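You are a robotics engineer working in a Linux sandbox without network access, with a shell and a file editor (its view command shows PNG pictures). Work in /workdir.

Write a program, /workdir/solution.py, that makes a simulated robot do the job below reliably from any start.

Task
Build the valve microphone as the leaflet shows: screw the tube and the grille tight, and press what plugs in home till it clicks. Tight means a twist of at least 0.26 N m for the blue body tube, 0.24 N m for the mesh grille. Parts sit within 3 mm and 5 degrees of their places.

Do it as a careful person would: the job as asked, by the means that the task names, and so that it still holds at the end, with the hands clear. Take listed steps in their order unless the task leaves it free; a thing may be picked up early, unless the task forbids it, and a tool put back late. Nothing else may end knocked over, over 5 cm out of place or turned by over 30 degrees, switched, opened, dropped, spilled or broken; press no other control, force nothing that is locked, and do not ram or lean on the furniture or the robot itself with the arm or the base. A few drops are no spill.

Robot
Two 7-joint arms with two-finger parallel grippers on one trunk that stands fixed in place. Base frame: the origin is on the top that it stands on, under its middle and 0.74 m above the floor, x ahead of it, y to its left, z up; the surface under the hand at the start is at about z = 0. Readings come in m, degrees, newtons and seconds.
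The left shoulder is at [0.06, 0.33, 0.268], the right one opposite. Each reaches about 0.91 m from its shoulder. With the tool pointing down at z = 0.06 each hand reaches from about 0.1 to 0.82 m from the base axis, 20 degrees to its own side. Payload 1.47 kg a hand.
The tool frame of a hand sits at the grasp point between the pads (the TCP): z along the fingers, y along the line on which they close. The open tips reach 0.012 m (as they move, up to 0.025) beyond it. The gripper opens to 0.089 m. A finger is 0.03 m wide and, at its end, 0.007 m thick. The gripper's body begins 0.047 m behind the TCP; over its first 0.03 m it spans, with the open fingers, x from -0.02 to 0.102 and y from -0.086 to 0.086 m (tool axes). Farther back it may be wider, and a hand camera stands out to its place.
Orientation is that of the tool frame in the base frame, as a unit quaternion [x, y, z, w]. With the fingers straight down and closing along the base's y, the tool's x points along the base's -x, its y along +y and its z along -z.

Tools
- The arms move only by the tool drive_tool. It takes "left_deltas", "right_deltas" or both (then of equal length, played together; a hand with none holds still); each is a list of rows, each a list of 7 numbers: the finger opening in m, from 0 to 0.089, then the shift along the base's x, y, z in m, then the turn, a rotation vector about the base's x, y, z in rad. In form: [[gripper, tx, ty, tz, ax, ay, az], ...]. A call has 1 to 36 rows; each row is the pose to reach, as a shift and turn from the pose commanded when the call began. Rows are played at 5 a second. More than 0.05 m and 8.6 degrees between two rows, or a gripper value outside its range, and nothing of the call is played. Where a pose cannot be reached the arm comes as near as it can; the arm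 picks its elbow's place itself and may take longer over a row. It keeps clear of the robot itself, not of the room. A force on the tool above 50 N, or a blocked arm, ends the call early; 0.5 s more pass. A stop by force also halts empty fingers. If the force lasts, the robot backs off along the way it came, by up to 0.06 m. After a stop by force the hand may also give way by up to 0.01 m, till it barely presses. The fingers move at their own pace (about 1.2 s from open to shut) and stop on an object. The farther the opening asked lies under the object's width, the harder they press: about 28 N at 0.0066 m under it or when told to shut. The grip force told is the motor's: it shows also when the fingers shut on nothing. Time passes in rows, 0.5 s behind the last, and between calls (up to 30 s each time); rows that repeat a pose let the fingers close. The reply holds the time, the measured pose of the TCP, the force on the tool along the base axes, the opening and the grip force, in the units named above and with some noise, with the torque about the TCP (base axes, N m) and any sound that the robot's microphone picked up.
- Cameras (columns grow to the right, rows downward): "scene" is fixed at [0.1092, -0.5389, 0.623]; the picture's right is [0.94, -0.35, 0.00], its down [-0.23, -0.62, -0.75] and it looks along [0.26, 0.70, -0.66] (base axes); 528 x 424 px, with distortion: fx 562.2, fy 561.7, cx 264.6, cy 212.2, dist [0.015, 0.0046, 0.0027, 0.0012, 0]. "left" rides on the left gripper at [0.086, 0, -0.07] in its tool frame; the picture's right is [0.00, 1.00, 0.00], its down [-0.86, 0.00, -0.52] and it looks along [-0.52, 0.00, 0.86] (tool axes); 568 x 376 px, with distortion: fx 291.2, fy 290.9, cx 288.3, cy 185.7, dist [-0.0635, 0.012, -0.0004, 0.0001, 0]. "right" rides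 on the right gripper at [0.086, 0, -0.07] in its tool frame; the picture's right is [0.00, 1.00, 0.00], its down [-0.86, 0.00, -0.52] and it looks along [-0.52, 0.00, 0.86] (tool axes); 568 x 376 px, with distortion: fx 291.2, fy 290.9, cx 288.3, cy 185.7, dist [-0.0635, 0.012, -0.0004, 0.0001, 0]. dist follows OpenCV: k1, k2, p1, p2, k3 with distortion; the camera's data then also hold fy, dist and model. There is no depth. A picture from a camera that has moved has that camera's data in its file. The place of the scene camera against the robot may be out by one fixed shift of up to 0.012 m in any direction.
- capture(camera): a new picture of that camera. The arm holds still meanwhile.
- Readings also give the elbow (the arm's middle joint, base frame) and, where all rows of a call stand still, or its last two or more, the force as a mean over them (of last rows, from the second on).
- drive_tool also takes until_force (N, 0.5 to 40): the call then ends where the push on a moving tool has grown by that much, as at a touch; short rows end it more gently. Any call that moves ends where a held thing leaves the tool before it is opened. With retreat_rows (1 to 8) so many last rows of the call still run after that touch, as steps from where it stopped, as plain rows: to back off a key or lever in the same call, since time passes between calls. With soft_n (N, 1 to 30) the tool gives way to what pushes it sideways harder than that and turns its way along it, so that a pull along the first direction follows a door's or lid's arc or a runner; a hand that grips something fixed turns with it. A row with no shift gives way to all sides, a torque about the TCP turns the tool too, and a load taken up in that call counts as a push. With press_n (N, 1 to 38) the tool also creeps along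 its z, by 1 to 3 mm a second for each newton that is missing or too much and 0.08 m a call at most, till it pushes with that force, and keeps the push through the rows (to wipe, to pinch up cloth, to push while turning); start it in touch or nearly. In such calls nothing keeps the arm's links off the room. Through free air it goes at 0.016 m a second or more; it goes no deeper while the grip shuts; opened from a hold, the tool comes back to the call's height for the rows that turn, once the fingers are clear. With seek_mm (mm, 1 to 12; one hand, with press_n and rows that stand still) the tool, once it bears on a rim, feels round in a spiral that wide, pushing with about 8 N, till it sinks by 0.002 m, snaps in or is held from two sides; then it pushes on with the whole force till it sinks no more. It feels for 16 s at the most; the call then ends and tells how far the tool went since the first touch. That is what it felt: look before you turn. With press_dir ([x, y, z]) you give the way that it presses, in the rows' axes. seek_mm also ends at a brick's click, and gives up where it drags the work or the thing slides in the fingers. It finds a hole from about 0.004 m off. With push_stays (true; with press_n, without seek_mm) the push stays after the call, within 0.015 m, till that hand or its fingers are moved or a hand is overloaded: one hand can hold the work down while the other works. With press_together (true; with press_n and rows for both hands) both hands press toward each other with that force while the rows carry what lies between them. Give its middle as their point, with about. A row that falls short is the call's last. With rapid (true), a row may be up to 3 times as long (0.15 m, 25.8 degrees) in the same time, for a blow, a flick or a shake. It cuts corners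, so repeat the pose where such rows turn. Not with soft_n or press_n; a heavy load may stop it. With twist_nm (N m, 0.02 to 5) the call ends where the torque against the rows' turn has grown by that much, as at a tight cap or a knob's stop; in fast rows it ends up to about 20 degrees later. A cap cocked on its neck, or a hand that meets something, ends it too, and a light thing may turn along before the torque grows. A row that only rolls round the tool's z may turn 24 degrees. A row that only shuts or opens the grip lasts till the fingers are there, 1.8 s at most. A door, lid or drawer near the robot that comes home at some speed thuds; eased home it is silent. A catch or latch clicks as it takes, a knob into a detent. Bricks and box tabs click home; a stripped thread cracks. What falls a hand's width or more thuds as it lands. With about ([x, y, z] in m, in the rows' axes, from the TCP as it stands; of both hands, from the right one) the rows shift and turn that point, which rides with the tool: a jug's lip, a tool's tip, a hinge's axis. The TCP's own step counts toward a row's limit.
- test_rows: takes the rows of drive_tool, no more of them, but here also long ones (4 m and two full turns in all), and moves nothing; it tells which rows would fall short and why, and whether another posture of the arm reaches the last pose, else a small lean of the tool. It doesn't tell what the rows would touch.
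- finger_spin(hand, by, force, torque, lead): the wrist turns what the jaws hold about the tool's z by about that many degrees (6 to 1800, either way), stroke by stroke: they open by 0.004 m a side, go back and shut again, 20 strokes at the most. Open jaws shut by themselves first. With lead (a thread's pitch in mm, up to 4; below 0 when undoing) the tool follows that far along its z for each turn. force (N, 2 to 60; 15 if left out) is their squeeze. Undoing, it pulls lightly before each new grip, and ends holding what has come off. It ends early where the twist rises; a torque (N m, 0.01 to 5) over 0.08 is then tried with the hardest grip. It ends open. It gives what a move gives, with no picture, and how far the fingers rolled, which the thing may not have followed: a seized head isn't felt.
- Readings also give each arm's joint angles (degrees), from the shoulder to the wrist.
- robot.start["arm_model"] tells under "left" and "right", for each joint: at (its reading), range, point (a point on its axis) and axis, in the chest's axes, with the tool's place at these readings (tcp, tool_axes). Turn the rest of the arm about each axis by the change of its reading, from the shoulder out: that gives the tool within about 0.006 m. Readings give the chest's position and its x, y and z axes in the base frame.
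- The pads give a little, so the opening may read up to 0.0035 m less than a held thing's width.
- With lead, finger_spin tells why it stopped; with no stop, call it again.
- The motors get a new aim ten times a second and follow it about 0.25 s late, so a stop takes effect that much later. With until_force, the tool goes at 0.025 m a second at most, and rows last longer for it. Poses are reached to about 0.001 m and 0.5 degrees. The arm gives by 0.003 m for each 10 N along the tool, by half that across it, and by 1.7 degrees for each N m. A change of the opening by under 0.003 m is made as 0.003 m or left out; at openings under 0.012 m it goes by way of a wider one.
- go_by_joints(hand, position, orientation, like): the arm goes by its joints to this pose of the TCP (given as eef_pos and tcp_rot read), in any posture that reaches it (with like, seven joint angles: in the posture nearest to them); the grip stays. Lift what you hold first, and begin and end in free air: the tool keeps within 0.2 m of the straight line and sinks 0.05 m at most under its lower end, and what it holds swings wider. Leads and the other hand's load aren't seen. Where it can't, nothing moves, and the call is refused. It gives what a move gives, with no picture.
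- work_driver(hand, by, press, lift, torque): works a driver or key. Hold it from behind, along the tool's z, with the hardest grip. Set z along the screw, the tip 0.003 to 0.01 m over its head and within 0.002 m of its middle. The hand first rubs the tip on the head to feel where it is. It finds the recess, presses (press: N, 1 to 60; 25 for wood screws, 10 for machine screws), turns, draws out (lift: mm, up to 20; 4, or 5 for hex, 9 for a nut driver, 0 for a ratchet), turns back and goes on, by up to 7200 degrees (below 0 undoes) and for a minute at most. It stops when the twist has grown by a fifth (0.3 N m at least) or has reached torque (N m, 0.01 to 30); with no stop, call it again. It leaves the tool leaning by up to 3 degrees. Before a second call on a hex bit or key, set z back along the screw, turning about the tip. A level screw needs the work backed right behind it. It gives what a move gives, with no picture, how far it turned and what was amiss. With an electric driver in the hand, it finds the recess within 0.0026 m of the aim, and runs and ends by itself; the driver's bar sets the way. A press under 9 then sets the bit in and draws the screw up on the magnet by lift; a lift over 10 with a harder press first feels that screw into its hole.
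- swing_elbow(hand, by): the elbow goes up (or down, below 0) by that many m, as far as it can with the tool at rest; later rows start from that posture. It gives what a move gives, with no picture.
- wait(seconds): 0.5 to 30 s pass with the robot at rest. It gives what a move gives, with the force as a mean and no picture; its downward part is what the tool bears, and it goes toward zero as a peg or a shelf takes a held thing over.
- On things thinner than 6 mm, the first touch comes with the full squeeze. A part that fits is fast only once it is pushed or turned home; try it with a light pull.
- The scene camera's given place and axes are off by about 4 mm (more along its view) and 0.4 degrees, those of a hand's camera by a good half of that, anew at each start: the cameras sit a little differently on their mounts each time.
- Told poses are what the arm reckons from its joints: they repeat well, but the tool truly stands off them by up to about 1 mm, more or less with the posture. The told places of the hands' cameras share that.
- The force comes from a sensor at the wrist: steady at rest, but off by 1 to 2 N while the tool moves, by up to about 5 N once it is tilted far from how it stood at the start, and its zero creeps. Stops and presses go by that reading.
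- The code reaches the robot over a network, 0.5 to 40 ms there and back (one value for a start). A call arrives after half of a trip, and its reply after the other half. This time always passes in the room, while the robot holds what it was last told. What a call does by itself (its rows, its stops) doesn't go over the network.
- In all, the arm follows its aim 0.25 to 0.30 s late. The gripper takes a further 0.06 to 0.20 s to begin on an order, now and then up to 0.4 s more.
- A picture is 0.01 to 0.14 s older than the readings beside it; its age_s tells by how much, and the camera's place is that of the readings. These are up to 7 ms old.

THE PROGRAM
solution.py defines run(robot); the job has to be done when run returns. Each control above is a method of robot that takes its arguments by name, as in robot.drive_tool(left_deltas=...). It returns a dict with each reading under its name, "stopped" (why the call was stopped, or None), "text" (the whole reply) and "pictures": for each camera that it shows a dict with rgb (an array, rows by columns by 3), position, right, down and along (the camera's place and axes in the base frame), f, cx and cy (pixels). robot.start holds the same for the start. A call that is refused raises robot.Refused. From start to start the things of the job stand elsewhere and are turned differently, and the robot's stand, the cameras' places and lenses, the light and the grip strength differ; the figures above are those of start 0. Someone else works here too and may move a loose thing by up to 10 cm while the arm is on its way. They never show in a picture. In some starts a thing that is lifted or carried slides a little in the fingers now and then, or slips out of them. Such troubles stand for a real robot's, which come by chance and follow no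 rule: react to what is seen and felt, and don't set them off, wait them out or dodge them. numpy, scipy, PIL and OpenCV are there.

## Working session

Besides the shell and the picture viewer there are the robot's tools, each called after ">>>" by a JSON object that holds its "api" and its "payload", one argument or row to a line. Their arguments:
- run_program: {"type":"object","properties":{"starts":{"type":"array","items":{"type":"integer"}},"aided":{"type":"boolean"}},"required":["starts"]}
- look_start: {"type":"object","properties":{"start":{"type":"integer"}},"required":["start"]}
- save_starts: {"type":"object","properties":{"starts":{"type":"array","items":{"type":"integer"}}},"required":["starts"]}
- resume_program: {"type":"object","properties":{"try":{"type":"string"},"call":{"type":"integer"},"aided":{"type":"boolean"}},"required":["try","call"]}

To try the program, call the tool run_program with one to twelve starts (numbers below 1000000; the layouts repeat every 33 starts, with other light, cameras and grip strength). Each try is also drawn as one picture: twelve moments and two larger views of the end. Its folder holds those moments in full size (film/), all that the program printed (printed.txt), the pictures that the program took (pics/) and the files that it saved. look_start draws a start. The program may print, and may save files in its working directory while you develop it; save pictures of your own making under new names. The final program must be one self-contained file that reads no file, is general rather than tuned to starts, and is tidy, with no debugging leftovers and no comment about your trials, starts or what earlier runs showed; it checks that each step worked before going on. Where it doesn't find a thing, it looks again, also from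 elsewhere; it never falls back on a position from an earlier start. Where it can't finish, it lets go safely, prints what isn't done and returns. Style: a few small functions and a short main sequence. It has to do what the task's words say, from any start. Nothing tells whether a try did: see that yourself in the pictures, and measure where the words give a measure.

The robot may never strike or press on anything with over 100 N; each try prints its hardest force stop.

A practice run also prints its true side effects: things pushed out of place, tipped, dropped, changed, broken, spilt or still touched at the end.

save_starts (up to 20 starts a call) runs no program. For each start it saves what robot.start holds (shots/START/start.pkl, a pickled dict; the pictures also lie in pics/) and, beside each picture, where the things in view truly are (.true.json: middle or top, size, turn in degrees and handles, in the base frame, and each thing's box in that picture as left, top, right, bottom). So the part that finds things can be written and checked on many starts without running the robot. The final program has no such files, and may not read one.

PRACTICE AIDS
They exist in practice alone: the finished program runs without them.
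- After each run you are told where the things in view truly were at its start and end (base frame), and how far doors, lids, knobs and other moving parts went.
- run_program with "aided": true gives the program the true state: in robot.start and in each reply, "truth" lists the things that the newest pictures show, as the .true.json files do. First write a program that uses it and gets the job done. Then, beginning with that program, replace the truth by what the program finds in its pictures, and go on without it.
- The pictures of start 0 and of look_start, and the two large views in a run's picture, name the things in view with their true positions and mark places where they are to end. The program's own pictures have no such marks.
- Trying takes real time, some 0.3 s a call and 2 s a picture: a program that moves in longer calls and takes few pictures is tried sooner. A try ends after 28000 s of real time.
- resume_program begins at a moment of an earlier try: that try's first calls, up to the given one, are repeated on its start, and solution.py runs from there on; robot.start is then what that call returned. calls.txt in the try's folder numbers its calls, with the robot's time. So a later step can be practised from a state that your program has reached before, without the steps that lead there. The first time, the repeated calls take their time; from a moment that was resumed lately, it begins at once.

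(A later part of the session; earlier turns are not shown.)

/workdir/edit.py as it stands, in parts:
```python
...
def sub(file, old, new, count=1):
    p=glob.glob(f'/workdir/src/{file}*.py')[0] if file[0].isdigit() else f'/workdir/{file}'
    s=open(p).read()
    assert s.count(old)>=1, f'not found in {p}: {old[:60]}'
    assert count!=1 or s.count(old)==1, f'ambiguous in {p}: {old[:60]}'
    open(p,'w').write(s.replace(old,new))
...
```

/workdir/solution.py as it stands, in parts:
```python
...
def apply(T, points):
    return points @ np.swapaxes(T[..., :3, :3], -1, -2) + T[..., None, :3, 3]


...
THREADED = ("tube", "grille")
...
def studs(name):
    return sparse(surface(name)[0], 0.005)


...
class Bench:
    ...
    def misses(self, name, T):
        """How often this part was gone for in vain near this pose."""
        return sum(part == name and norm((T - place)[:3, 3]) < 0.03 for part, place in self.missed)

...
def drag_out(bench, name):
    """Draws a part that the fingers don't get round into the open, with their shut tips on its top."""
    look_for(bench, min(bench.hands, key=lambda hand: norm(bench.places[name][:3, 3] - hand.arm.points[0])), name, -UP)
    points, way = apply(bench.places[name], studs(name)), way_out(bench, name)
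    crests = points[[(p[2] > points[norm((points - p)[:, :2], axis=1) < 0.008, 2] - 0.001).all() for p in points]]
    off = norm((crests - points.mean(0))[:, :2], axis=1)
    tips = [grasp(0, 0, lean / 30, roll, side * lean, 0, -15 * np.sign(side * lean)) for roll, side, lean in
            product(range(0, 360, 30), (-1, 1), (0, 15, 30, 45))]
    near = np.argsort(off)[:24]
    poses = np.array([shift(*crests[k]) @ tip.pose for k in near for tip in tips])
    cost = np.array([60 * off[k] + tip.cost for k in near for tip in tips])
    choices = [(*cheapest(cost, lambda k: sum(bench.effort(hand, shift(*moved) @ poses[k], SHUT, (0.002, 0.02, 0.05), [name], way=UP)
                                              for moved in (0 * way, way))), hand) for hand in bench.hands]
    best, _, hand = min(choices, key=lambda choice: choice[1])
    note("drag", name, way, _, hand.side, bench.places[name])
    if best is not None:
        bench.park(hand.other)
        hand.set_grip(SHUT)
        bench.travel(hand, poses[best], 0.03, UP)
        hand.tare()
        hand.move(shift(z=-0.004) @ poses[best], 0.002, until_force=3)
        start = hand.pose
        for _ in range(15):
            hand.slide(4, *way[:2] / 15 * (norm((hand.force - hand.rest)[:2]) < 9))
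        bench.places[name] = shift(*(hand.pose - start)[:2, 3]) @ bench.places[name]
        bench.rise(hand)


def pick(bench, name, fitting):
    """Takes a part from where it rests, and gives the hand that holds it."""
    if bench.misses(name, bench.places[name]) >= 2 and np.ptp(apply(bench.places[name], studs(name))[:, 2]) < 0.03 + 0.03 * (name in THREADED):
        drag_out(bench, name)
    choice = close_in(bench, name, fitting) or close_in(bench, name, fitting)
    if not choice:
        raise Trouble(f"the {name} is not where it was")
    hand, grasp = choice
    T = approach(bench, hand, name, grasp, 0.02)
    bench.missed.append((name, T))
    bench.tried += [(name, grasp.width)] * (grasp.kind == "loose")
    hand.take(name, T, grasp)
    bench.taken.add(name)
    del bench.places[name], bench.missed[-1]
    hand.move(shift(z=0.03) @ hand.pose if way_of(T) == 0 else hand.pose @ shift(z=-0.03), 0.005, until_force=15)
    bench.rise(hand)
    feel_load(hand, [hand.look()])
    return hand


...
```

```bash
cd /workdir; cat src/60_bench.py; cat tail.py e6.py
```

```text
# ---------------------------------------------------------------- the work place

MAST = [bar("black", 240, 80, 0, 160), bar("black", 290, 110, 0, 900, at=(-80, 0))]
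COMPUTER = [bar("black", 400, 500, 0, 480, at=(-260, -700))]
WALLS = [bar("black", 3000, 3000, 0, 900, (1310, 1840)), bar("black", 600, 2000, 760, 900, at=(700, 0))]
PARKED = np.radians([-55, 0, 0, 100, 0, 80, 0])
LEVERS = np.array([0.6, 0.6, 0.4, 0.45, 0.25, 0.25, 0.1])  # about how far each joint moves the hand, in m for each radian


class Clutter:
    """Room kept over all that isn't bare table: as high as a basket at its edge, and as high as the leaflet toward the back."""

    CORNER, CELL, COUNTS = np.array([0.0, -0.9, 0.0]), 0.01, np.array([80, 180, 40])

    def __init__(self):
        self.cells = np.moveaxis(np.indices(self.COUNTS), 0, -1)[:, :, 0] * self.CELL + self.CORNER
        self.bare = self.cells[..., 0] < 0.17
        self.update([], MAST)

    def update(self, views, shapes):
        for view in views:
            tone = cv2.blur(view.colours, (5, 5)) - WOOD
            wood = (np.abs(tone) < [0.12, 0.15, 1.0]).all(2) & (tone[..., 1] > -0.11 - 0.15 * tone[..., 2])
            self.bare |= (wood & ~view.blind)[view.indices(self.cells)] & (norm(self.cells - view.pose[:3, 3] * [1, 1, 0], axis=2) < 0.3)
        free = self.bare | (Solid(shapes).distance(self.cells + 0.01 * UP) < 0.02)
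        free = cv2.morphologyEx(np.uint8(free), cv2.MORPH_CLOSE, np.ones((5, 5)))
        self.free = cv2.morphologyEx(free, cv2.MORPH_OPEN, np.ones((5, 5))) > 0
        depth = distance_transform_edt(~self.free, (self.CELL, 3 * self.CELL))
        height = np.minimum(0.07 + 1.5 * depth, np.interp(self.cells[..., 0], (0.4, 0.49), (0.1, 0.28))) * ~self.free
        taken = np.arange(self.COUNTS[2]) * self.CELL < height[..., None]
        self.room = (distance_transform_edt(~taken) - distance_transform_edt(taken) + taken - 1) * self.CELL

    def distance(self, points):
        return self.room[tuple(np.clip((points - self.CORNER) / self.CELL + 0.5, 0, self.COUNTS - 1).astype(int).T)]


class Bench:
    """The two hands and all that is known of the table."""

    def __init__(self, robot):
        self.hands = left, right = Hand(robot, "left"), Hand(robot, "right")
        left.other, right.other = right, left
        self.places, self.fitted, self.clutter = {}, {}, Clutter()
        self.surveys, self.missed, self.taken, self.tried, self.judged = 0, [], set(), [], EYE

    def poses(self):
        return self.places | {name: self.places["base"] @ T for name, T in self.fitted.items()}

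    def next_part(self):
        return next((name for name in SEATS if name not in self.fitted), None)

    def built(self):
        """The shapes of the base and of all that is fitted to it, in the base's own frame."""
        return SHAPES["base"] + shapes_of(self.fitted)

    def shapes(self, but=()):
        return shapes_of(self.poses(), but)

    def misses(self, name, T):
        """How often this part was gone for in vain near this pose."""
        return sum(part == name and norm((T - place)[:3, 3]) < 0.03 for part, place in self.missed)

    def suspicion(self, name, T):
        """How much less to trust a part that seems to be deep in the clutter, back in its holder, where it was missed, or moved."""
        cluttered = self.clutter.distance(np.array([[*T[:2, 3], 0.12]]))[0] < 0
        returned = name in self.taken and name in HOLDERS and not has_moved(name, holder(name, self.places), T)
        stayed = name in self.places and not has_moved(name, self.places[name], T)
        return 0.3 * cluttered + 0.25 * returned + 0.15 * self.misses(name, T) - 0.1 * stayed

    def room(self, hand, points, but=(), more=()):
        """How far each point of this hand or its arm is from the table, the things on it and the robot, as far as 0.1 m."""
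        own, other = (h.arm.points[0, :2] / MM for h in (hand, hand.other))
        groups = [[rod("white", 150, 0, 330, at=own)], [rod("white", 130, 0, 330, at=other), rod("white", 260, 170, 360, at=other)],
                  MAST, COMPUTER, WALLS, more] + [placed(SHAPES[n], T) for n, T in self.poses().items() if n not in but]
        flat = points.reshape(-1, 3)
        room = np.minimum(flat[:, 2].clip(max=0.1), self.clutter.distance(flat))
        for shapes in filter(len, groups):
            middles = np.array([s.pose[:3, 3] for s in shapes])
            reach = np.array([np.abs(s.pose[:3, :3]) @ s.half for s in shapes]) + 0.1
            near = np.arange(len(flat))
            for axis, (low, high) in enumerate(zip((middles - reach).min(0), (middles + reach).max(0))):
                near = near[np.abs(flat[near, axis] - (low + high) / 2) < (high - low) / 2]
            room[near] = np.minimum(room[near], Solid(shapes).distance(flat[near]))
        return room.reshape(points.shape[:-1])

    def effort(self, hand, poses, opening, backs=(0,), but=(), more=(), way=None, spare=0.0):
        """A cost for each pose of the tool, reached from so far back along it: for lack of room and for a strained arm."""
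        joints, cost = hand.arm.solve(poses)
        cost += crowding(self.room(hand, hand.arm.balls(joints), but, more) - 0.048, 0.035)
        ways = np.stack([backed(poses, back, way) for back in backs], axis=1)
        if backs[-1]:
            cost = np.maximum(cost, 0.7 * hand.arm.solve(ways[:, -1], joints)[1])
        millimetres = np.rint(np.broadcast_to(opening, len(poses)) / MM).astype(int)
        slim = np.concatenate([[UP]] + [apply(T, studs(name)) for name, T in self.places.items() if name in SLIM and name not in but])
        slim = slim[KDTree(poses[:, :3, 3]).query(slim)[0] < 0.2]
        for size in np.unique(millimetres):
            chosen = (millimetres == size) & (cost < NEVER)
            if chosen.any():
                points, margin = cloud(size)
                lack = crowding(self.room(hand, apply(ways[chosen], points) + 0.0015 * UP, but, more), margin + spare)
                if len(slim):
                    lack = np.maximum(lack, crowding(Solid(gripper(size * MM)).distance(apply(inv(ways[chosen]), slim)), 0.006))
                cost[chosen] += lack
        unease = sum(5 * np.exp(-np.square(steps_to(T[None], poses) * [25, 25, 25, 2.5, 2.5, 2.5]).sum(1)) for T in hand.mishaps)
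        return np.where(cost < RISKY, cost + unease, NEVER)

    def travel(self, hand, target, back=0.0, way=None):
        """Brings the tool through free air to so far behind the target, in the posture that suits the target."""
        hand.aim, goal = target, backed(target, back, way)
        if not self._in_line(hand, goal, 0.1):
            joints = hand.arm.solve(goal[None], hand.arm.solve(target[None])[0])[0][0]
            if not self.swing(hand, self._outside(hand, goal, joints)[1]) and not self._in_line(hand, goal, 0.2):
                raise Trouble(f"the {hand.side} arm finds no way")
        if not hand.is_at(goal, 0.002):
            hand.glide(goal)
        if not hand.is_at(goal, 0.008):
            raise Trouble(f"the {hand.side} arm did not get where it should")

    def _in_line(self, hand, goal, within):
        """Whether the tool can go straight to this goal, in much the same posture, and on to its aim."""
        near, strain = hand.arm.solve(np.array([goal, hand.aim]), hand.joints)
        step = step_between(hand.pose, goal)
        room = self._tool_room(hand, np.array([nudge(hand.pose, share * step) for share in np.linspace(0, 1, 12)]))
        return (strain.max() < 120 * within and np.abs(near[0] - hand.joints).max() < 6 * within and norm(step[:3]) < within
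                and room.min() > min(room[0], room[-1], 0.012) - 0.002)

    def _tool_room(self, hand, poses):
        """For each pose of the tool, the room that the gripper and its load have."""
        return self.room(hand, apply(poses, hand.outside()), more=hand.other.shapes()).min(1)

    def _outside(self, hand, pose, joints):
        """The nearest pose straight behind or above this one at which the tool has room all round, and its posture."""
        backs = np.linspace(0, 0.12, 13)
        lines = np.array([backed(pose, back, way) for way in (None, UP) for back in backs])
        postures, strain = hand.arm.solve(lines, joints)
        room = np.where(strain < NEVER, self._tool_room(hand, lines), -1).reshape(2, -1)
        passable = np.minimum.accumulate(room, axis=1) > min(room[0, 0], 0.012) - 0.002
        best = np.where(passable, np.minimum(room, 0.022) - 0.1 * backs, -1).argmax()
        return lines[best], postures[best]

    def swing(self, hand, joints):
        """Takes the arm to this posture by a way that has room, and by another where the robot refuses that. Tells whether it got there."""
        out = self._outside(hand, hand.pose, hand.joints)[0]
        if not hand.is_at(out, 0.002):
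            hand.glide(out)
        for _ in range(6):
            stops = self._route(hand, joints)
            if stops is None or all(hand.swing(stop) for stop in stops):
                return stops is not None
        return False

    def _route(self, hand, joints):
        """The postures along a short and roomy way, from a random search that begins with the way back and with ways over the top."""
        ends = np.array([hand.joints, joints])
        raised = np.tile(hand.arm.chain(ends)[0], (7, 1, 1, 1))
        raised[..., 2, 3] = np.maximum(raised[..., 2, 3], np.c_[[0, 0.12, 0.17, 0.22, 0.27, 0.32, 0.38]])
        corners = hand.arm.solve(raised.reshape(-1, 4, 4), np.tile(ends, (7, 1)))[0].reshape(7, 2, 7)
        young = np.array([[ends[0], first, (first + last) / 2, last, ends[1]] for first, last in corners]
                         + [[ends[0], *hand.route[-2:0:-1], ends[1]]])
        routes, scores = np.zeros((0, 5, 7)), np.zeros((0, 3))
        for k, width in enumerate((0.35, 0.3, 0.2, 0.15, 0.1) * 5):
            routes, scores = np.r_[routes, young], np.r_[scores, self._weigh(hand, young)]
            order = np.argsort(scores.sum(1))
            _, risk, lack = scores[order[0]]
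            if lack < (0.1 if k < 20 else 2.6) and (risk < 0.15 or k > 4):
                note("route", scores[order[0]], len(routes))
                route = hand.route = routes[order[0]]
                steps = np.abs(np.diff(route, axis=0)) / ([0.7] * 6 + [1.6])
                return [stop for a, b, step in zip(route, route[1:], steps.max(1)) if step > 0.01
                        for stop in np.linspace(a, b, int(step) + 2)[1:]]
            young = np.repeat(routes[order[:4]], 6, axis=0)
            noise = RANDOM.normal(size=(24, 3, 7)) * (RANDOM.random((24, 3, 1)) < 0.6) * (RANDOM.random((24, 1, 7)) < 0.5)
            young[:, 1:-1] = np.clip(young[:, 1:-1] + width * noise * [1, 0.6, 0.3, 0.8, 1, 1.5, 2], *hand.arm.limits * 0.97)
        note("no route", scores[order[0]], np.degrees(ends))
        return None

    def _weigh(self, hand, routes):
        """For each route its length, a cost for passing close to things, and one for having too little room.

        Near its ends a point needs no more room than it has there."""
        marks = np.cumsum(norm(np.diff(routes, axis=1, prepend=routes[:, :1]) * LEVERS, axis=2) + 1e-9, axis=1)
        count = int(marks.max() / 0.025) + 8
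        path = np.concatenate([np.transpose([np.interp(np.linspace(0, at[-1], count), at, joint) for joint in route.T])
                               for at, route in zip(marks, routes)])
        own = sparse(hand.outside(), 0.015)
        points = np.concatenate([apply(hand.arm.chain(path)[0], own), hand.arm.balls(path)], axis=1).reshape(len(routes), count, -1, 3)
        room = self.room(hand, points, more=hand.other.body())
        room[..., len(own):] -= 0.036
        needed = np.minimum(*(room[:, [end]] + 0.2 * norm(points - points[:, [end]], axis=3) for end in (0, -1)))
        risk = np.square((np.minimum(needed, 0.05) - room).max(2).clip(0) / 0.012) + 100 * hand.arm.shunned(path).reshape(len(routes), -1)
        lack = (np.minimum(needed, 0.022) - 0.003 - room).max(2).clip(0)
        return np.c_[marks[:, -1], marks[:, -1] * risk.mean(1), 300 * lack.mean(1) + 100 * lack.max(1) + 2 * lack.any(1)]

    def park(self, hand):
        """Takes the hand out of the way, and first the other one if there is no room else."""
        def parked(h):
            return h.is_at(h.arm.chain(PARKED[None])[0][0], 0.03) or self.swing(h, PARKED)

        if not (parked(hand) or parked(hand.other) and parked(hand)):
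            raise Trouble(f"the {hand.side} arm finds no way back")

    def survey(self, hand):
        """Pictures straight down on this hand's half of the table, each time with the fingers hiding something else."""
        views = []
        self.park(hand.other)
        if not hand.load:
            hand.set_grip(OPEN)
        roll = (0, -40, 40)[self.surveys % 3] * hand.sign
        for y in (0.48, 0.29, 0.1):
            self.travel(hand, frame([0.31, hand.sign * y, 0.36], [0, 0, -1], [0, 1, 0]) @ turn("z", roll) @ inv(CAMERA))
            views.append(hand.look().without(hand.carried()))
        return views

    def rise(self, hand):
        """Lifts the hand straight up till it and its load are above all that stands near them."""
        own = np.concatenate([skin(s, 0.01) for s in hand.shapes()])
        things = np.concatenate([skin(s, 0.01) for s in self.shapes()] + [own * [1, 1, 0]])
        gap, nearest = KDTree(own[:, :2]).query(things[:, :2], 30, distance_upper_bound=0.02)
        height = (things[:, 2:] - np.r_[own[:, 2], 1][nearest]).max() + 0.015
        return height < 0 or hand.move(shift(z=min(height, 0.16)) @ hand.pose, 0.005, until_force=8)

    def vantage(self, hand, sights, wish, distances, slopes, screen, more=()):
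        """Brings the camera to where it sees these points, from the direction that wish(directions) costs least.

        The shapes in screen are in the way of its sight, and those in more in the way of the hand."""
        middle, more = sights.mean(0), hand.other.body() + list(more)
        cameras = np.array([shift(*middle) @ turn("z", bearing) @ turn("x", -90 - slope) @ shift(z=-distance) @ turn("z", roll) @ turn("x", aim)
                            for bearing, slope, distance, roll, aim in product(range(0, 360, 20), slopes, distances, (0, 90, 180, 270), (0, -18))])
        poses, rays = cameras @ inv(CAMERA), middle - cameras[:, :3, 3]
        screen = Solid([s for s in screen if s.paint != "glass"])

        def further(k):
            hidden = screen.hides(np.tile(sights, (len(k), 1)), np.repeat(cameras[k, :3, 3], len(sights), axis=0))
            return self.effort(hand, poses[k], hand.opening, (0, 0.03), more=more, spare=0.02) + 8 * hidden.reshape(len(k), -1).mean(1)

        best, cost = cheapest(10 * norm(rays, axis=1) + wish(unit(rays)) + 0.6 * poses[:, 2, 2], further)
        if best is None:
            raise Trouble(f"the {hand.side} camera finds no place to look from")
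        note("vantage", hand.side, cost, cameras[best, :3, 3] - middle, screen.hides(sights, cameras[best, :3, 3]).mean())
        self.travel(hand, poses[best])


def backed(poses, back, way=None):
    """Tool poses drawn back along their own z, or else along the given way."""
    return poses @ shift(z=-back) if way is None else shift(*back * np.asarray(way)) @ poses


# ================================================================ development only
import sys, pickle, time, os, traceback, json
np.set_printoptions(precision=2, suppress=True, linewidth=200)
TN = {'transformer': 'copper transformer', 'capacitor': 'red capacitor', 'valve': 'glass valve', 'circuit board': 'circuit board', 'rubber ring': 'rubber ring', 'tube': 'blue body tube', 'brass ring': 'brass ring', 'capsule': 'gold capsule', 'grille': 'mesh grille', 'post': 'metal post', 'pop screen': 'pop screen', 'base': 'microphone base', 'beige board': 'beige parts board', 'purple board': 'purple parts board'}


class Spy:
    def __init__(self, robot, count=0):
        self.robot, self.start, self.Refused, self.count, self.truth, self.time, self.pics = robot, robot.start, robot.Refused, count, {}, 0, 0
        self.log = open('log.txt', 'w')

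    def say(self, text):
        self.log.write(text + '\n'); self.log.flush()

    def __getattr__(self, control):
        def call(**a):
            brief = {k: (f'{len(v)}x' + str(np.array(v[-1]) * [1e3, 1e3, 1e3, 1e3, 57.3, 57.3, 57.3]) if 'deltas' in k else np.array(v) if isinstance(v, list) else v) for k, v in a.items() if k not in ('orientation', 'like', 'position')}
            try:
                r = getattr(self.robot, control)(**a)
            except self.robot.Refused as e:
                self.say(f'  #{self.count} REFUSED {control} {a.get("hand")} {np.round(a.get("like", 0))}: {e}'); raise
            self.count += 1
            for t in r.get('truth', []):
                old, held = self.truth.get(t['name']), [TN[h.load] for h in BENCH.hands if h.load] + [TN.get(BENCH.next_part())] * any(h.load for h in BENCH.hands)
                if old and 'cassette' not in t['name'] and 'sock' not in t['name'] and t['name'] not in held and norm(np.subtract(old['centre'], t['centre'])) > 0.005:
                    self.say(f'MOVED {t["name"]} {np.array(old["centre"]) * 1000} -> {np.array(t["centre"]) * 1000} by #{self.count}')
                self.truth[t['name']] = t
            if control == 'capture':
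                self.say(f'  #{self.count} capture {a["camera"]}'); return r
            if control == 'test_rows':
                return r
            side = a.get('hand') or ('left' if 'left_deltas' in a else 'right')
            self.time = r['time']
            extra = [l for l in r['text'].split('\n') if not l.startswith(('left_', 'right_', 'chest', 'time', 'stops so far', 'head pan', 'hardest press')) and 'joints allow' not in l]
            self.say(f'  #{self.count} t={r["time"]:.1f} {control} ' + ' '.join(f'{k}={v}' for k, v in brief.items()) + f' -> p={np.array(r[side + "_eef_pos"]) * 1000} F={np.array(r.get(side + "_mean force", r[side + "_force"]))} M={np.array(r[side + "_torque"])} w={r[side + "_opening"] * 1000:.1f} g={r[side + "_finger_force"]} '
                     + (f'q={np.array(r[side + "_joint angles"]).round(0)} dq={np.abs(np.array(r[side + "_joint angles"]) - a["like"]).max():.0f} ' if control == 'go_by_joints' else '') + ' | '.join(extra))
            return r
        return call


def centre_of(name, T):
    p = surface(name)[0]
    return apply(T, ((p.min(0) + p.max(0)) / 2)[None])[0]


def note(*words):
    out, name = [], next((w for w in words if isinstance(w, str) and w in SHAPES), None)
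    for w in words:
        if isinstance(w, np.ndarray) and w.shape == (4, 4) and name:
            out.append(f'c={(centre_of(name, w) * 1000).round(1)} tilt={np.degrees(np.arccos(np.clip(w[2, 2], -1, 1))):.1f}')
        else:
            out.append(f'{w:.2f}' if isinstance(w, (float, np.floating)) else str(w))
    t = SPY.truth.get(TN.get(name))
    if t and any(isinstance(w, np.ndarray) and w.shape == (4, 4) for w in words):
        out.append(f'TRUE {np.array(t["centre"]) * 1000} tilt={t["tilt"]} yaw={t["yaw"]}')
    SPY.say(' '.join(out))


_look = Hand.look


def look(self):
    view = _look(self)
    pickle.dump(dict(rgb=np.uint8(view.rgb.clip(0, 255)), pose=view.pose, side=self.side, tool=self.pose, opening=self.opening, load=self.load, held=self.held, other=[tuple(s) for s in self.other.shapes()],
                     places=BENCH.poses(), truth=dict(SPY.truth), mount=self.mount, cast=self.cast, focal=view.focal, centre=view.centre, dist=view.dist), open(f'view{SPY.count:04d}.pkl', 'wb'))
    return view


Hand.look = look


def checkpoint(label):
    state = dict(places=BENCH.places, fitted=BENCH.fitted, bare=BENCH.clutter.bare, count=SPY.count, start={k: v for k, v in FIRST.items() if k != 'truth'},
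                 hands=[{k: v for k, v in h.__dict__.items() if k not in ('robot', 'other', 'arm')} for h in BENCH.hands])
    pickle.dump(state, open(f'state{SPY.count}.pkl', 'wb'))
    SPY.say(f'== CHECKPOINT {SPY.count} {label} cpu={time.process_time():.0f}')


def begin(robot, resume=None):
    global SPY, BENCH, FIRST
    SPY = Spy(robot)
    if resume:
        state = pickle.load(open(resume, 'rb'))
        SPY.count, now, SPY.start = state['count'], robot.start, state['start']
    FIRST = SPY.start
    BENCH = Bench(SPY)
    if resume:
        BENCH.places, BENCH.fitted, BENCH.clutter.bare, BENCH.surveys = state['places'], state['fitted'], state['bare'], 1
        BENCH.clutter.update([], BENCH.shapes())
        for h, d in zip(BENCH.hands, state['hands']):
            h.__dict__.update(d)
    return BENCH


def run(robot):
    bench = begin(robot, RESUME)
    steps = [(step, name) for name in SEATS for step in ([fit_part, tighten] if name in THREADED else [fit_part]) if name not in bench.fitted]
    try:
        while steps and (checkpoint(steps[0][1]) or persist(bench, *steps[0])):
            steps.pop(0)
        persist(bench, stand_clear, "hands")
        print('finished' if not steps else f'NOT DONE {steps[0][1]}', SPY.count, 'calls', round(time.process_time()), 's cpu')
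    except Exception:
        print(traceback.format_exc()[-900:])


RESUME = None
```

```bash
cd /workdir; cat edit.py; cat mk.sh; cat src/50_robot.py
```

```text
import glob
def sub(file, old, new, count=1):
    p=glob.glob(f'/workdir/src/{file}*.py')[0] if file[0].isdigit() else f'/workdir/{file}'
    s=open(p).read()
    assert s.count(old)>=1, f'not found in {p}: {old[:60]}'
    assert count!=1 or s.count(old)==1, f'ambiguous in {p}: {old[:60]}'
    open(p,'w').write(s.replace(old,new))
def between(file, start, end, new):
    p=glob.glob(f'/workdir/src/{file}*.py')[0] if file[0].isdigit() else f'/workdir/{file}'
    s=open(p).read(); assert s.count(start)==1, f'{start} x{s.count(start)}'; i=s.index(start); j=s.index(end,i+1) if end else len(s)
    open(p,'w').write(s[:i]+new+s[j:])
#!/bin/bash
# usage: mk.sh experiment.py  -> solution.py = mic.py + tail.py + experiment
cd /workdir && python build.py && cat mic.py tail.py $1 > solution.py && python -c "import solution"


# ---------------------------------------------------------------- the robot

OPEN, SHUT = 0.089, 0.0
NEVER, RISKY = 100, 14  # costs of a pose: out of reach, and likely to touch something
STIFFNESS = np.array([1500, 1500, 1000, 1000, 1000, 800, 800])  # of the joints, in N m for each radian
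FLANKS = np.array([[0, -0.09, -0.08], [0, 0.09, -0.08], [0.1, 0, -0.08]])  # what the robot keeps away from its shoulder
PAD_GIVE = 0.00008  # m for each newton


class Trouble(Exception):
    """A step did not work."""


class Arm:
    """The kinematics of one arm, for many postures at once. Angles are in radians."""

    def __init__(self, model, chest):
        self.at, self.limits = np.radians(model["at"]), np.radians(model["range"]).T
        self.limits[:, 1] = np.radians([-55, 78])  # the upper arm isn't to lean far back into unseen room, or to hang
        self.limits[1, 3], self.limits[:, 5] = np.radians(174), np.radians([-62, 159])  # nor the hand to fold close to the arm
        self.refused = np.zeros((0, 7))
        self.axes, self.points = unit(np.array(model["axis"])), np.array(model["point"]) + chest
        self.sense = np.sign(self.axes[0, 2])  # the left arm counts its rolling joints the other way
        self.tool = frame(np.array(model["tcp"]) + chest, model["tool_axes"][2], model["tool_axes"][0])

    def chain(self, joints):
        """The tool's pose, and a point on each joint's axis with that axis."""
        steps = np.tile(EYE, (len(joints), 7, 1, 1))
        turns = Rotation.from_rotvec(((joints - self.at)[..., None] * self.axes).reshape(-1, 3))
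        steps[..., :3, :3] = turns.as_matrix().reshape(-1, 7, 3, 3)
        steps[..., :3, 3] = self.points - (steps[..., :3, :3] @ self.points[..., None])[..., 0]
        for k in range(1, 7):
            steps[:, k] = steps[:, k - 1] @ steps[:, k]
        axes = (steps[..., :3, :3] @ self.axes[..., None])[..., 0]
        return steps[:, 6] @ self.tool, apply(steps, self.points[:, None])[:, :, 0], axes

    def balls(self, joints):
        """The middles of balls of 48 mm radius that make up the arm from the elbow to the gripper."""
        tool, points, axes = self.chain(joints)
        offsets = np.array([(0, -0.01), (0, 0.05), (0.06, 0.055), (0.12, 0.035), (0.18, 0), (0.25, 0), (0.32, 0)])
        forearm = points[:, 5, None] - offsets * [self.sense, 1] @ axes[:, 4:6]
        wrist = tool[:, None, :3, 3] - np.c_[[0.17, 0.215, 0.26]] * tool[:, None, :3, 2]
        return np.concatenate([points[:, 2:4], forearm, wrist], axis=1)

    def give(self, joints, force):
        """The shift and turn by which the tool gives way to this force on it."""
        tool, points, axes = (x[0] for x in self.chain(joints[None]))
        J = np.c_[np.cross(axes, tool[:3, 3] - points), axes].T
        return J @ (force @ J[:3] / STIFFNESS) + np.r_[force, 0, 0, 0] * PAD_GIVE

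    def limbs(self, joints):
        points = self.chain(joints[None])[1][0]
        return [rod("black", width, -60, norm(b - a) / MM + more, axes=frame(a, b - a, [0.5, 0.6, 0.7]))
                for a, b, width, more in zip(points[[1, 3, 4]], points[[3, 4, 6]], (190, 150, 130), (60, 60, 0))]

    def solve(self, targets, like=None):
        """Joint angles for each target, near `like` or else in the easiest posture, and a cost for the strain."""
        if like is not None:
            return self._descend(targets, np.broadcast_to(like, (len(targets), 7)), False)
        wrist = targets[:, :3, 3] - 0.15 * targets[:, :3, 2] - self.points[0]
        seeds = np.radians([[0, 10, 0, 120, 0, 50, 0], [-22, 5, 26, 150, 158, -25, 0], [22, 5, -26, 150, -158, -25, 0]])
        joints, targets = np.repeat(seeds, len(targets), axis=0), np.tile(targets, (len(seeds), 1, 1))
        joints[:, 0] += np.tile(np.arctan2(wrist[:, 1], wrist[:, 0]) * self.sense, len(seeds))
        tool, _, axes = self.chain(joints)
        joints[:, 6] = (steps_to(tool, targets)[:, 3:] * axes[:, 6]).sum(1)
        joints, strain = self._descend(targets, joints, True)
        best = strain.reshape(len(seeds), -1).argmin(0) * len(wrist) + np.arange(len(wrist))
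        return joints[best], strain[best]

    def shunned(self, joints):
        """From 0 to 1: how near each posture is to one that the robot refused."""
        return np.exp(-np.square((joints[..., None, :6] - self.refused[:, :6]) / 0.25).sum(-1)).max(-1, initial=0)

    def _descend(self, targets, joints, afresh):
        low, high = self.limits + np.radians([[3], [-3]])
        for k in range(40):
            tool, points, axes = self.chain(joints)
            miss = steps_to(tool, targets) * [1, 1, 1, 0.3, 0.3, 0.3]
            J = np.concatenate([np.cross(axes, tool[:, None, :3, 3] - points), 0.3 * axes], axis=2).transpose(0, 2, 1)
            bound = np.arange(7) < (6 if afresh and k < 12 else 7)
            crowding = (np.maximum(joints - high + 0.2, 0) - np.maximum(low + 0.2 - joints, 0)) * bound
            wish = -(crowding + joints * [0, 0, 0.2, 0, 0.03, 0, 0] * afresh) * (k < 32)
            lack = miss[..., None] - J @ wish[..., None]
            shares = J.transpose(0, 2, 1) * np.exp(-100 * crowding ** 2)[..., None]
            step = wish + (shares @ np.linalg.solve(J @ shares + 2e-4 * np.eye(6), lack))[..., 0]
            joints = joints + step / np.maximum(1, np.abs(step).max(1, keepdims=True) / 0.4)
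            joints = np.where(bound, np.clip(joints, low, high), (joints + np.pi) % (2 * np.pi) - np.pi)
        upper = np.stack([points[:, 1] - 0.1 * UP] + [points[:, 1] + share * (points[:, 2] - points[:, 1]) for share in (0, 0.3, 0.6)], 1)
        gap = norm(apply(tool, FLANKS)[:, :, None] - upper[:, None], axis=3).min((1, 2))
        strain = 40 * (crowding ** 2).sum(1) + joints ** 2 @ [0, 0, 0.3, 0, 0.25, 0, 0] + np.square((0.13 - gap).clip(0) / 0.012)
        strain += np.interp(joints[:, 5], (0.1, 0.4), (3.5, 0)) + 15 * self.shunned(joints)
        return joints, np.where(norm(miss, axis=1) < 0.0007, strain, NEVER)


def steps_to(poses, targets):
    turns = Rotation.from_matrix(targets[:, :3, :3] @ poses[:, :3, :3].transpose(0, 2, 1))
    return np.c_[targets[:, :3, 3] - poses[:, :3, 3], turns.as_rotvec()]


class Hand:
    """One arm with its gripper and camera: what it last read, what it holds, and its plain moves."""

    def __init__(self, robot, side):
        self.robot, self.side, self.sign = robot, side, 1 if side == "left" else -1
        self.arm = Arm(robot.start["arm_model"][side], np.array(robot.start["chest position"]))
        self.cast, self.mount = colour_cast(robot.start["pictures"][side]), EYE
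        self.grip, self.load, self.held, self.width, self.loose, self.other = OPEN, None, EYE, 0.0, False, None
        self.rest, self.clicked, self.aim, self.mishaps = np.zeros(3), False, EYE, []
        self.read(robot.start)
        self.route = np.tile(self.joints, (5, 1))

    def read(self, reply):
        self.pose = shift(*reply[self.side + "_eef_pos"])
        self.pose[:3, :3] = Rotation.from_quat(reply[self.side + "_tcp_rot"]).as_matrix()
        self.joints = np.radians(reply[self.side + "_joint angles"])
        self.opening = reply[self.side + "_opening"]
        self.force = np.array(reply.get(self.side + "_mean force", reply[self.side + "_force"]))

    def is_at(self, pose, within):
        return norm(step_between(self.pose, pose) * [1, 1, 1, 0.1, 0.1, 0.1]) < within

    def call(self, control, **arguments):
        reply = getattr(self.robot, control)(**arguments)
        self.read(reply)
        self.other.read(reply)
        self.clicked |= "snap" in reply["text"]
        for hand in (self, self.other):
            if hand.load and (hand.opening < max(hand.width - 0.005, 0.001) or hand is self and "left the tool" in reply["text"]):
                name, hand.load = hand.load, None
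                raise Trouble(f"the {name} slipped from the fingers")
        return reply

    def play(self, steps, **options):
        rows = [[float(self.grip)] + [float(x) for x in step] for step in steps]
        return self.call("drive_tool", **{self.side + "_deltas": rows}, **options)

    def move(self, target, pace=0.025, rest=1, **options):
        """Goes straight to the target with so many metres a row. Tells whether nothing stopped it."""
        while True:
            step = step_between(self.pose, target)
            count = int(max(norm(step[:3]) / pace, norm(step[3:]) / 0.12)) + 1
            shares = np.minimum(np.arange(1, count + rest + 1) / count, 1)[:36]
            reply = self.play(shares[:, None] * step, **options)
            if reply["stopped"] or shares[-1] == 1 or norm(step_between(self.pose, target)) > norm(step) - 0.005:
                return not reply["stopped"]

    def glide(self, target, force=8):
        """Goes straight to the target, but no farther than a touch."""
        if not self.move(target, 0.01, until_force=force):
            raise Trouble(f"the {self.side} hand met something on its way")

    def move_exactly(self, target, pace=0.025):
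        self.move(target, pace, rest=2)
        for _ in range(3):
            miss = step_between(self.pose, target)
            if norm(miss[:3]) > 0.0003 or norm(miss[3:]) > 0.006:
                self.play([0.6 * miss] * 2)

    def tare(self):
        self.call("wait", seconds=1)
        self.rest, self.clicked = self.force, False

    def push(self):
        """How hard the tool bears down."""
        return (self.force - self.rest)[2]

    def bear(self, push):
        """Moves the arm's aim so that the tool, staying where it is, comes nearer to pushing straight down that hard."""
        step = self.arm.give(self.joints, self.force - self.rest - push * UP)
        self.play([step / 2, step, step, step])

    def slide(self, push, x, y):
        """Shifts the tool sideways while it bears down that hard."""
        step = self.arm.give(self.joints, (self.push() - push) * UP) + [x, y, 0, 0, 0, 0]
        self.play([step / 2, step, step, step])

    def ease(self, push=0.0):
        for _ in range(5):
            if norm(self.force - self.rest - push * UP) > 1.2:
                self.bear(push)

        if abs(opening - self.grip) > 0.0005:
            self.grip = np.clip(opening, SHUT, OPEN)
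            self.play(np.zeros((3, 6)))

    def take(self, name, T, grasp):
        """Feels its way to a grasp on the part that lies at T, and closes. After a touch it leaves room for the fingers to close."""
        if not self.move(T @ grasp.pose, 0.002, until_force=3.5):
            growth = finger_tip(grasp.width) - finger_tip(self.opening)
            self.move(self.pose @ shift(z=-0.0005 - max(growth, 0)), 0.002)
        held = inv(self.pose) @ T
        self.set_grip(grasp.width + (0.002 if grasp.opening < grasp.width else -0.011))
        if name == "post" and abs(self.opening - grasp.width) > 0.004:  # its other side may be between the pads
            held, grasp = held @ turn("z", 90), grasp._replace(width=(7.8 + 13.9) * MM - grasp.width)
        if not -0.004 < self.opening - grasp.width < 0.003:
            raise Trouble(f"the fingers did not close on the {name} as they should")
        self.load, self.held, self.width, self.loose = name, held, self.opening, grasp.kind == "loose"

    def loosened(self, gap):
        """The opening that leaves this gap between each finger and the load."""
        return self.opening + 2 * gap * (-1 if self.load == "rubber ring" and not self.loose else 1)

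    def release(self, gap):
        opening, self.load = self.loosened(gap), None
        self.set_grip(opening)

    def swing(self, joints):
        """Goes by the joints to this posture. Tells whether the robot took the order."""
        pose = self.arm.chain(joints[None])[0][0]
        try:
            reply = self.call("go_by_joints", hand=self.side, position=pose[:3, 3].tolist(), like=np.degrees(joints).tolist(),
                              orientation=Rotation.from_matrix(pose[:3, :3]).as_quat().tolist())
        except self.robot.Refused:
            self.arm.refused = np.r_[self.arm.refused, joints[None]]
            return False
        if reply["stopped"]:
            raise Trouble(f"the {self.side} arm was stopped on its way")
        return True

    def look(self):
        self.call("wait", seconds=0.5)
        picture = self.robot.capture(camera=self.side)["pictures"][self.side]
        return View(picture, self.pose @ CAMERA @ self.mount, placed(fingers(self.opening), self.pose), self.cast)

    def calibrate(self, views):
        """Finds how the camera truly sits on the hand from the finger tips in these views, and corrects the views."""
        tips = [(v, v.fingers[:2], lambda x, v=v: inv(v.pose @ nudge(EYE, x)), v.fingers[2:]) for v in views]
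        offset = nudge(EYE, align(tips, spans((2, 2, 4, 0, 0, 0.25)), (14, 6, 3, 2))[0])
        self.mount = self.mount @ offset
        for view in views:
            view.pose = view.pose @ offset
            view.blind = view.covered(view.fingers)

    def slack(self):
        """The pivot between the pads about which the load may shift and turn, and by how many mm and degrees."""
        points = apply(self.held, surface(self.load)[0])
        touch = np.exp(-Solid(fingers(self.opening)[:2]).distance(points).clip(0, 0.02) / MM)
        middle = touch @ points / touch.sum() * [1, 0, 1]
        swing = np.clip(0.14 / norm(points - middle, axis=1).max(), 1.2, 4)
        if self.load in DISCS and abs(self.held[1, 0]) < 0.5:  # held by its rim, it may also roll
            return frame(middle, np.cross(self.held[:3, 0], [0, 1, 0]), self.held[:3, 0]), (1.5, 0.3, 1.5, 4, swing, 0.5)
        return shift(*middle), (1.5, 0.3, 1.5, 0.5, swing, 0.5)

    def outside(self):
        """Points on the gripper and its load, in the tool's frame."""
        points = cloud(round(self.opening / MM))[0]
        return np.r_[points, apply(self.held, surface(self.load)[0][::3])] if self.load else points

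    def carried(self):
        return placed(SHAPES.get(self.load, []), self.pose @ self.held)

    def shapes(self):
        return placed(gripper(self.opening), self.pose) + self.carried()

    def body(self):
        return self.shapes() + self.arm.limbs(self.joints)
```

```bash
cd /workdir; python - <<'E'
from edit import *
sub('70','''    if bench.misses(name, bench.places[name]) >= 2 and np.ptp(apply(bench.places[name], studs(name))[:, 2]) < 0.03 + 0.03 * (name in THREADED):
        drag_out''','''    heights = apply(bench.places[name], studs(name))[:, 2]
    if bench.misses(name, bench.places[name]) >= 2 and heights.min() < 0.005 and heights.max() < 0.03 + 0.03 * (name in THREADED):
        drag_out''')
sub('70','Draws a part that the fingers don\'t get round into the open, with their shut tips on its top.','Draws a part that the fingers don\'t get round over the table into the open, with their shut tips on its top.')
E
./mk.sh e6.py; cp -r src src_ctx11a; tail -3 solution.py
```

```text
RESUME = None
```

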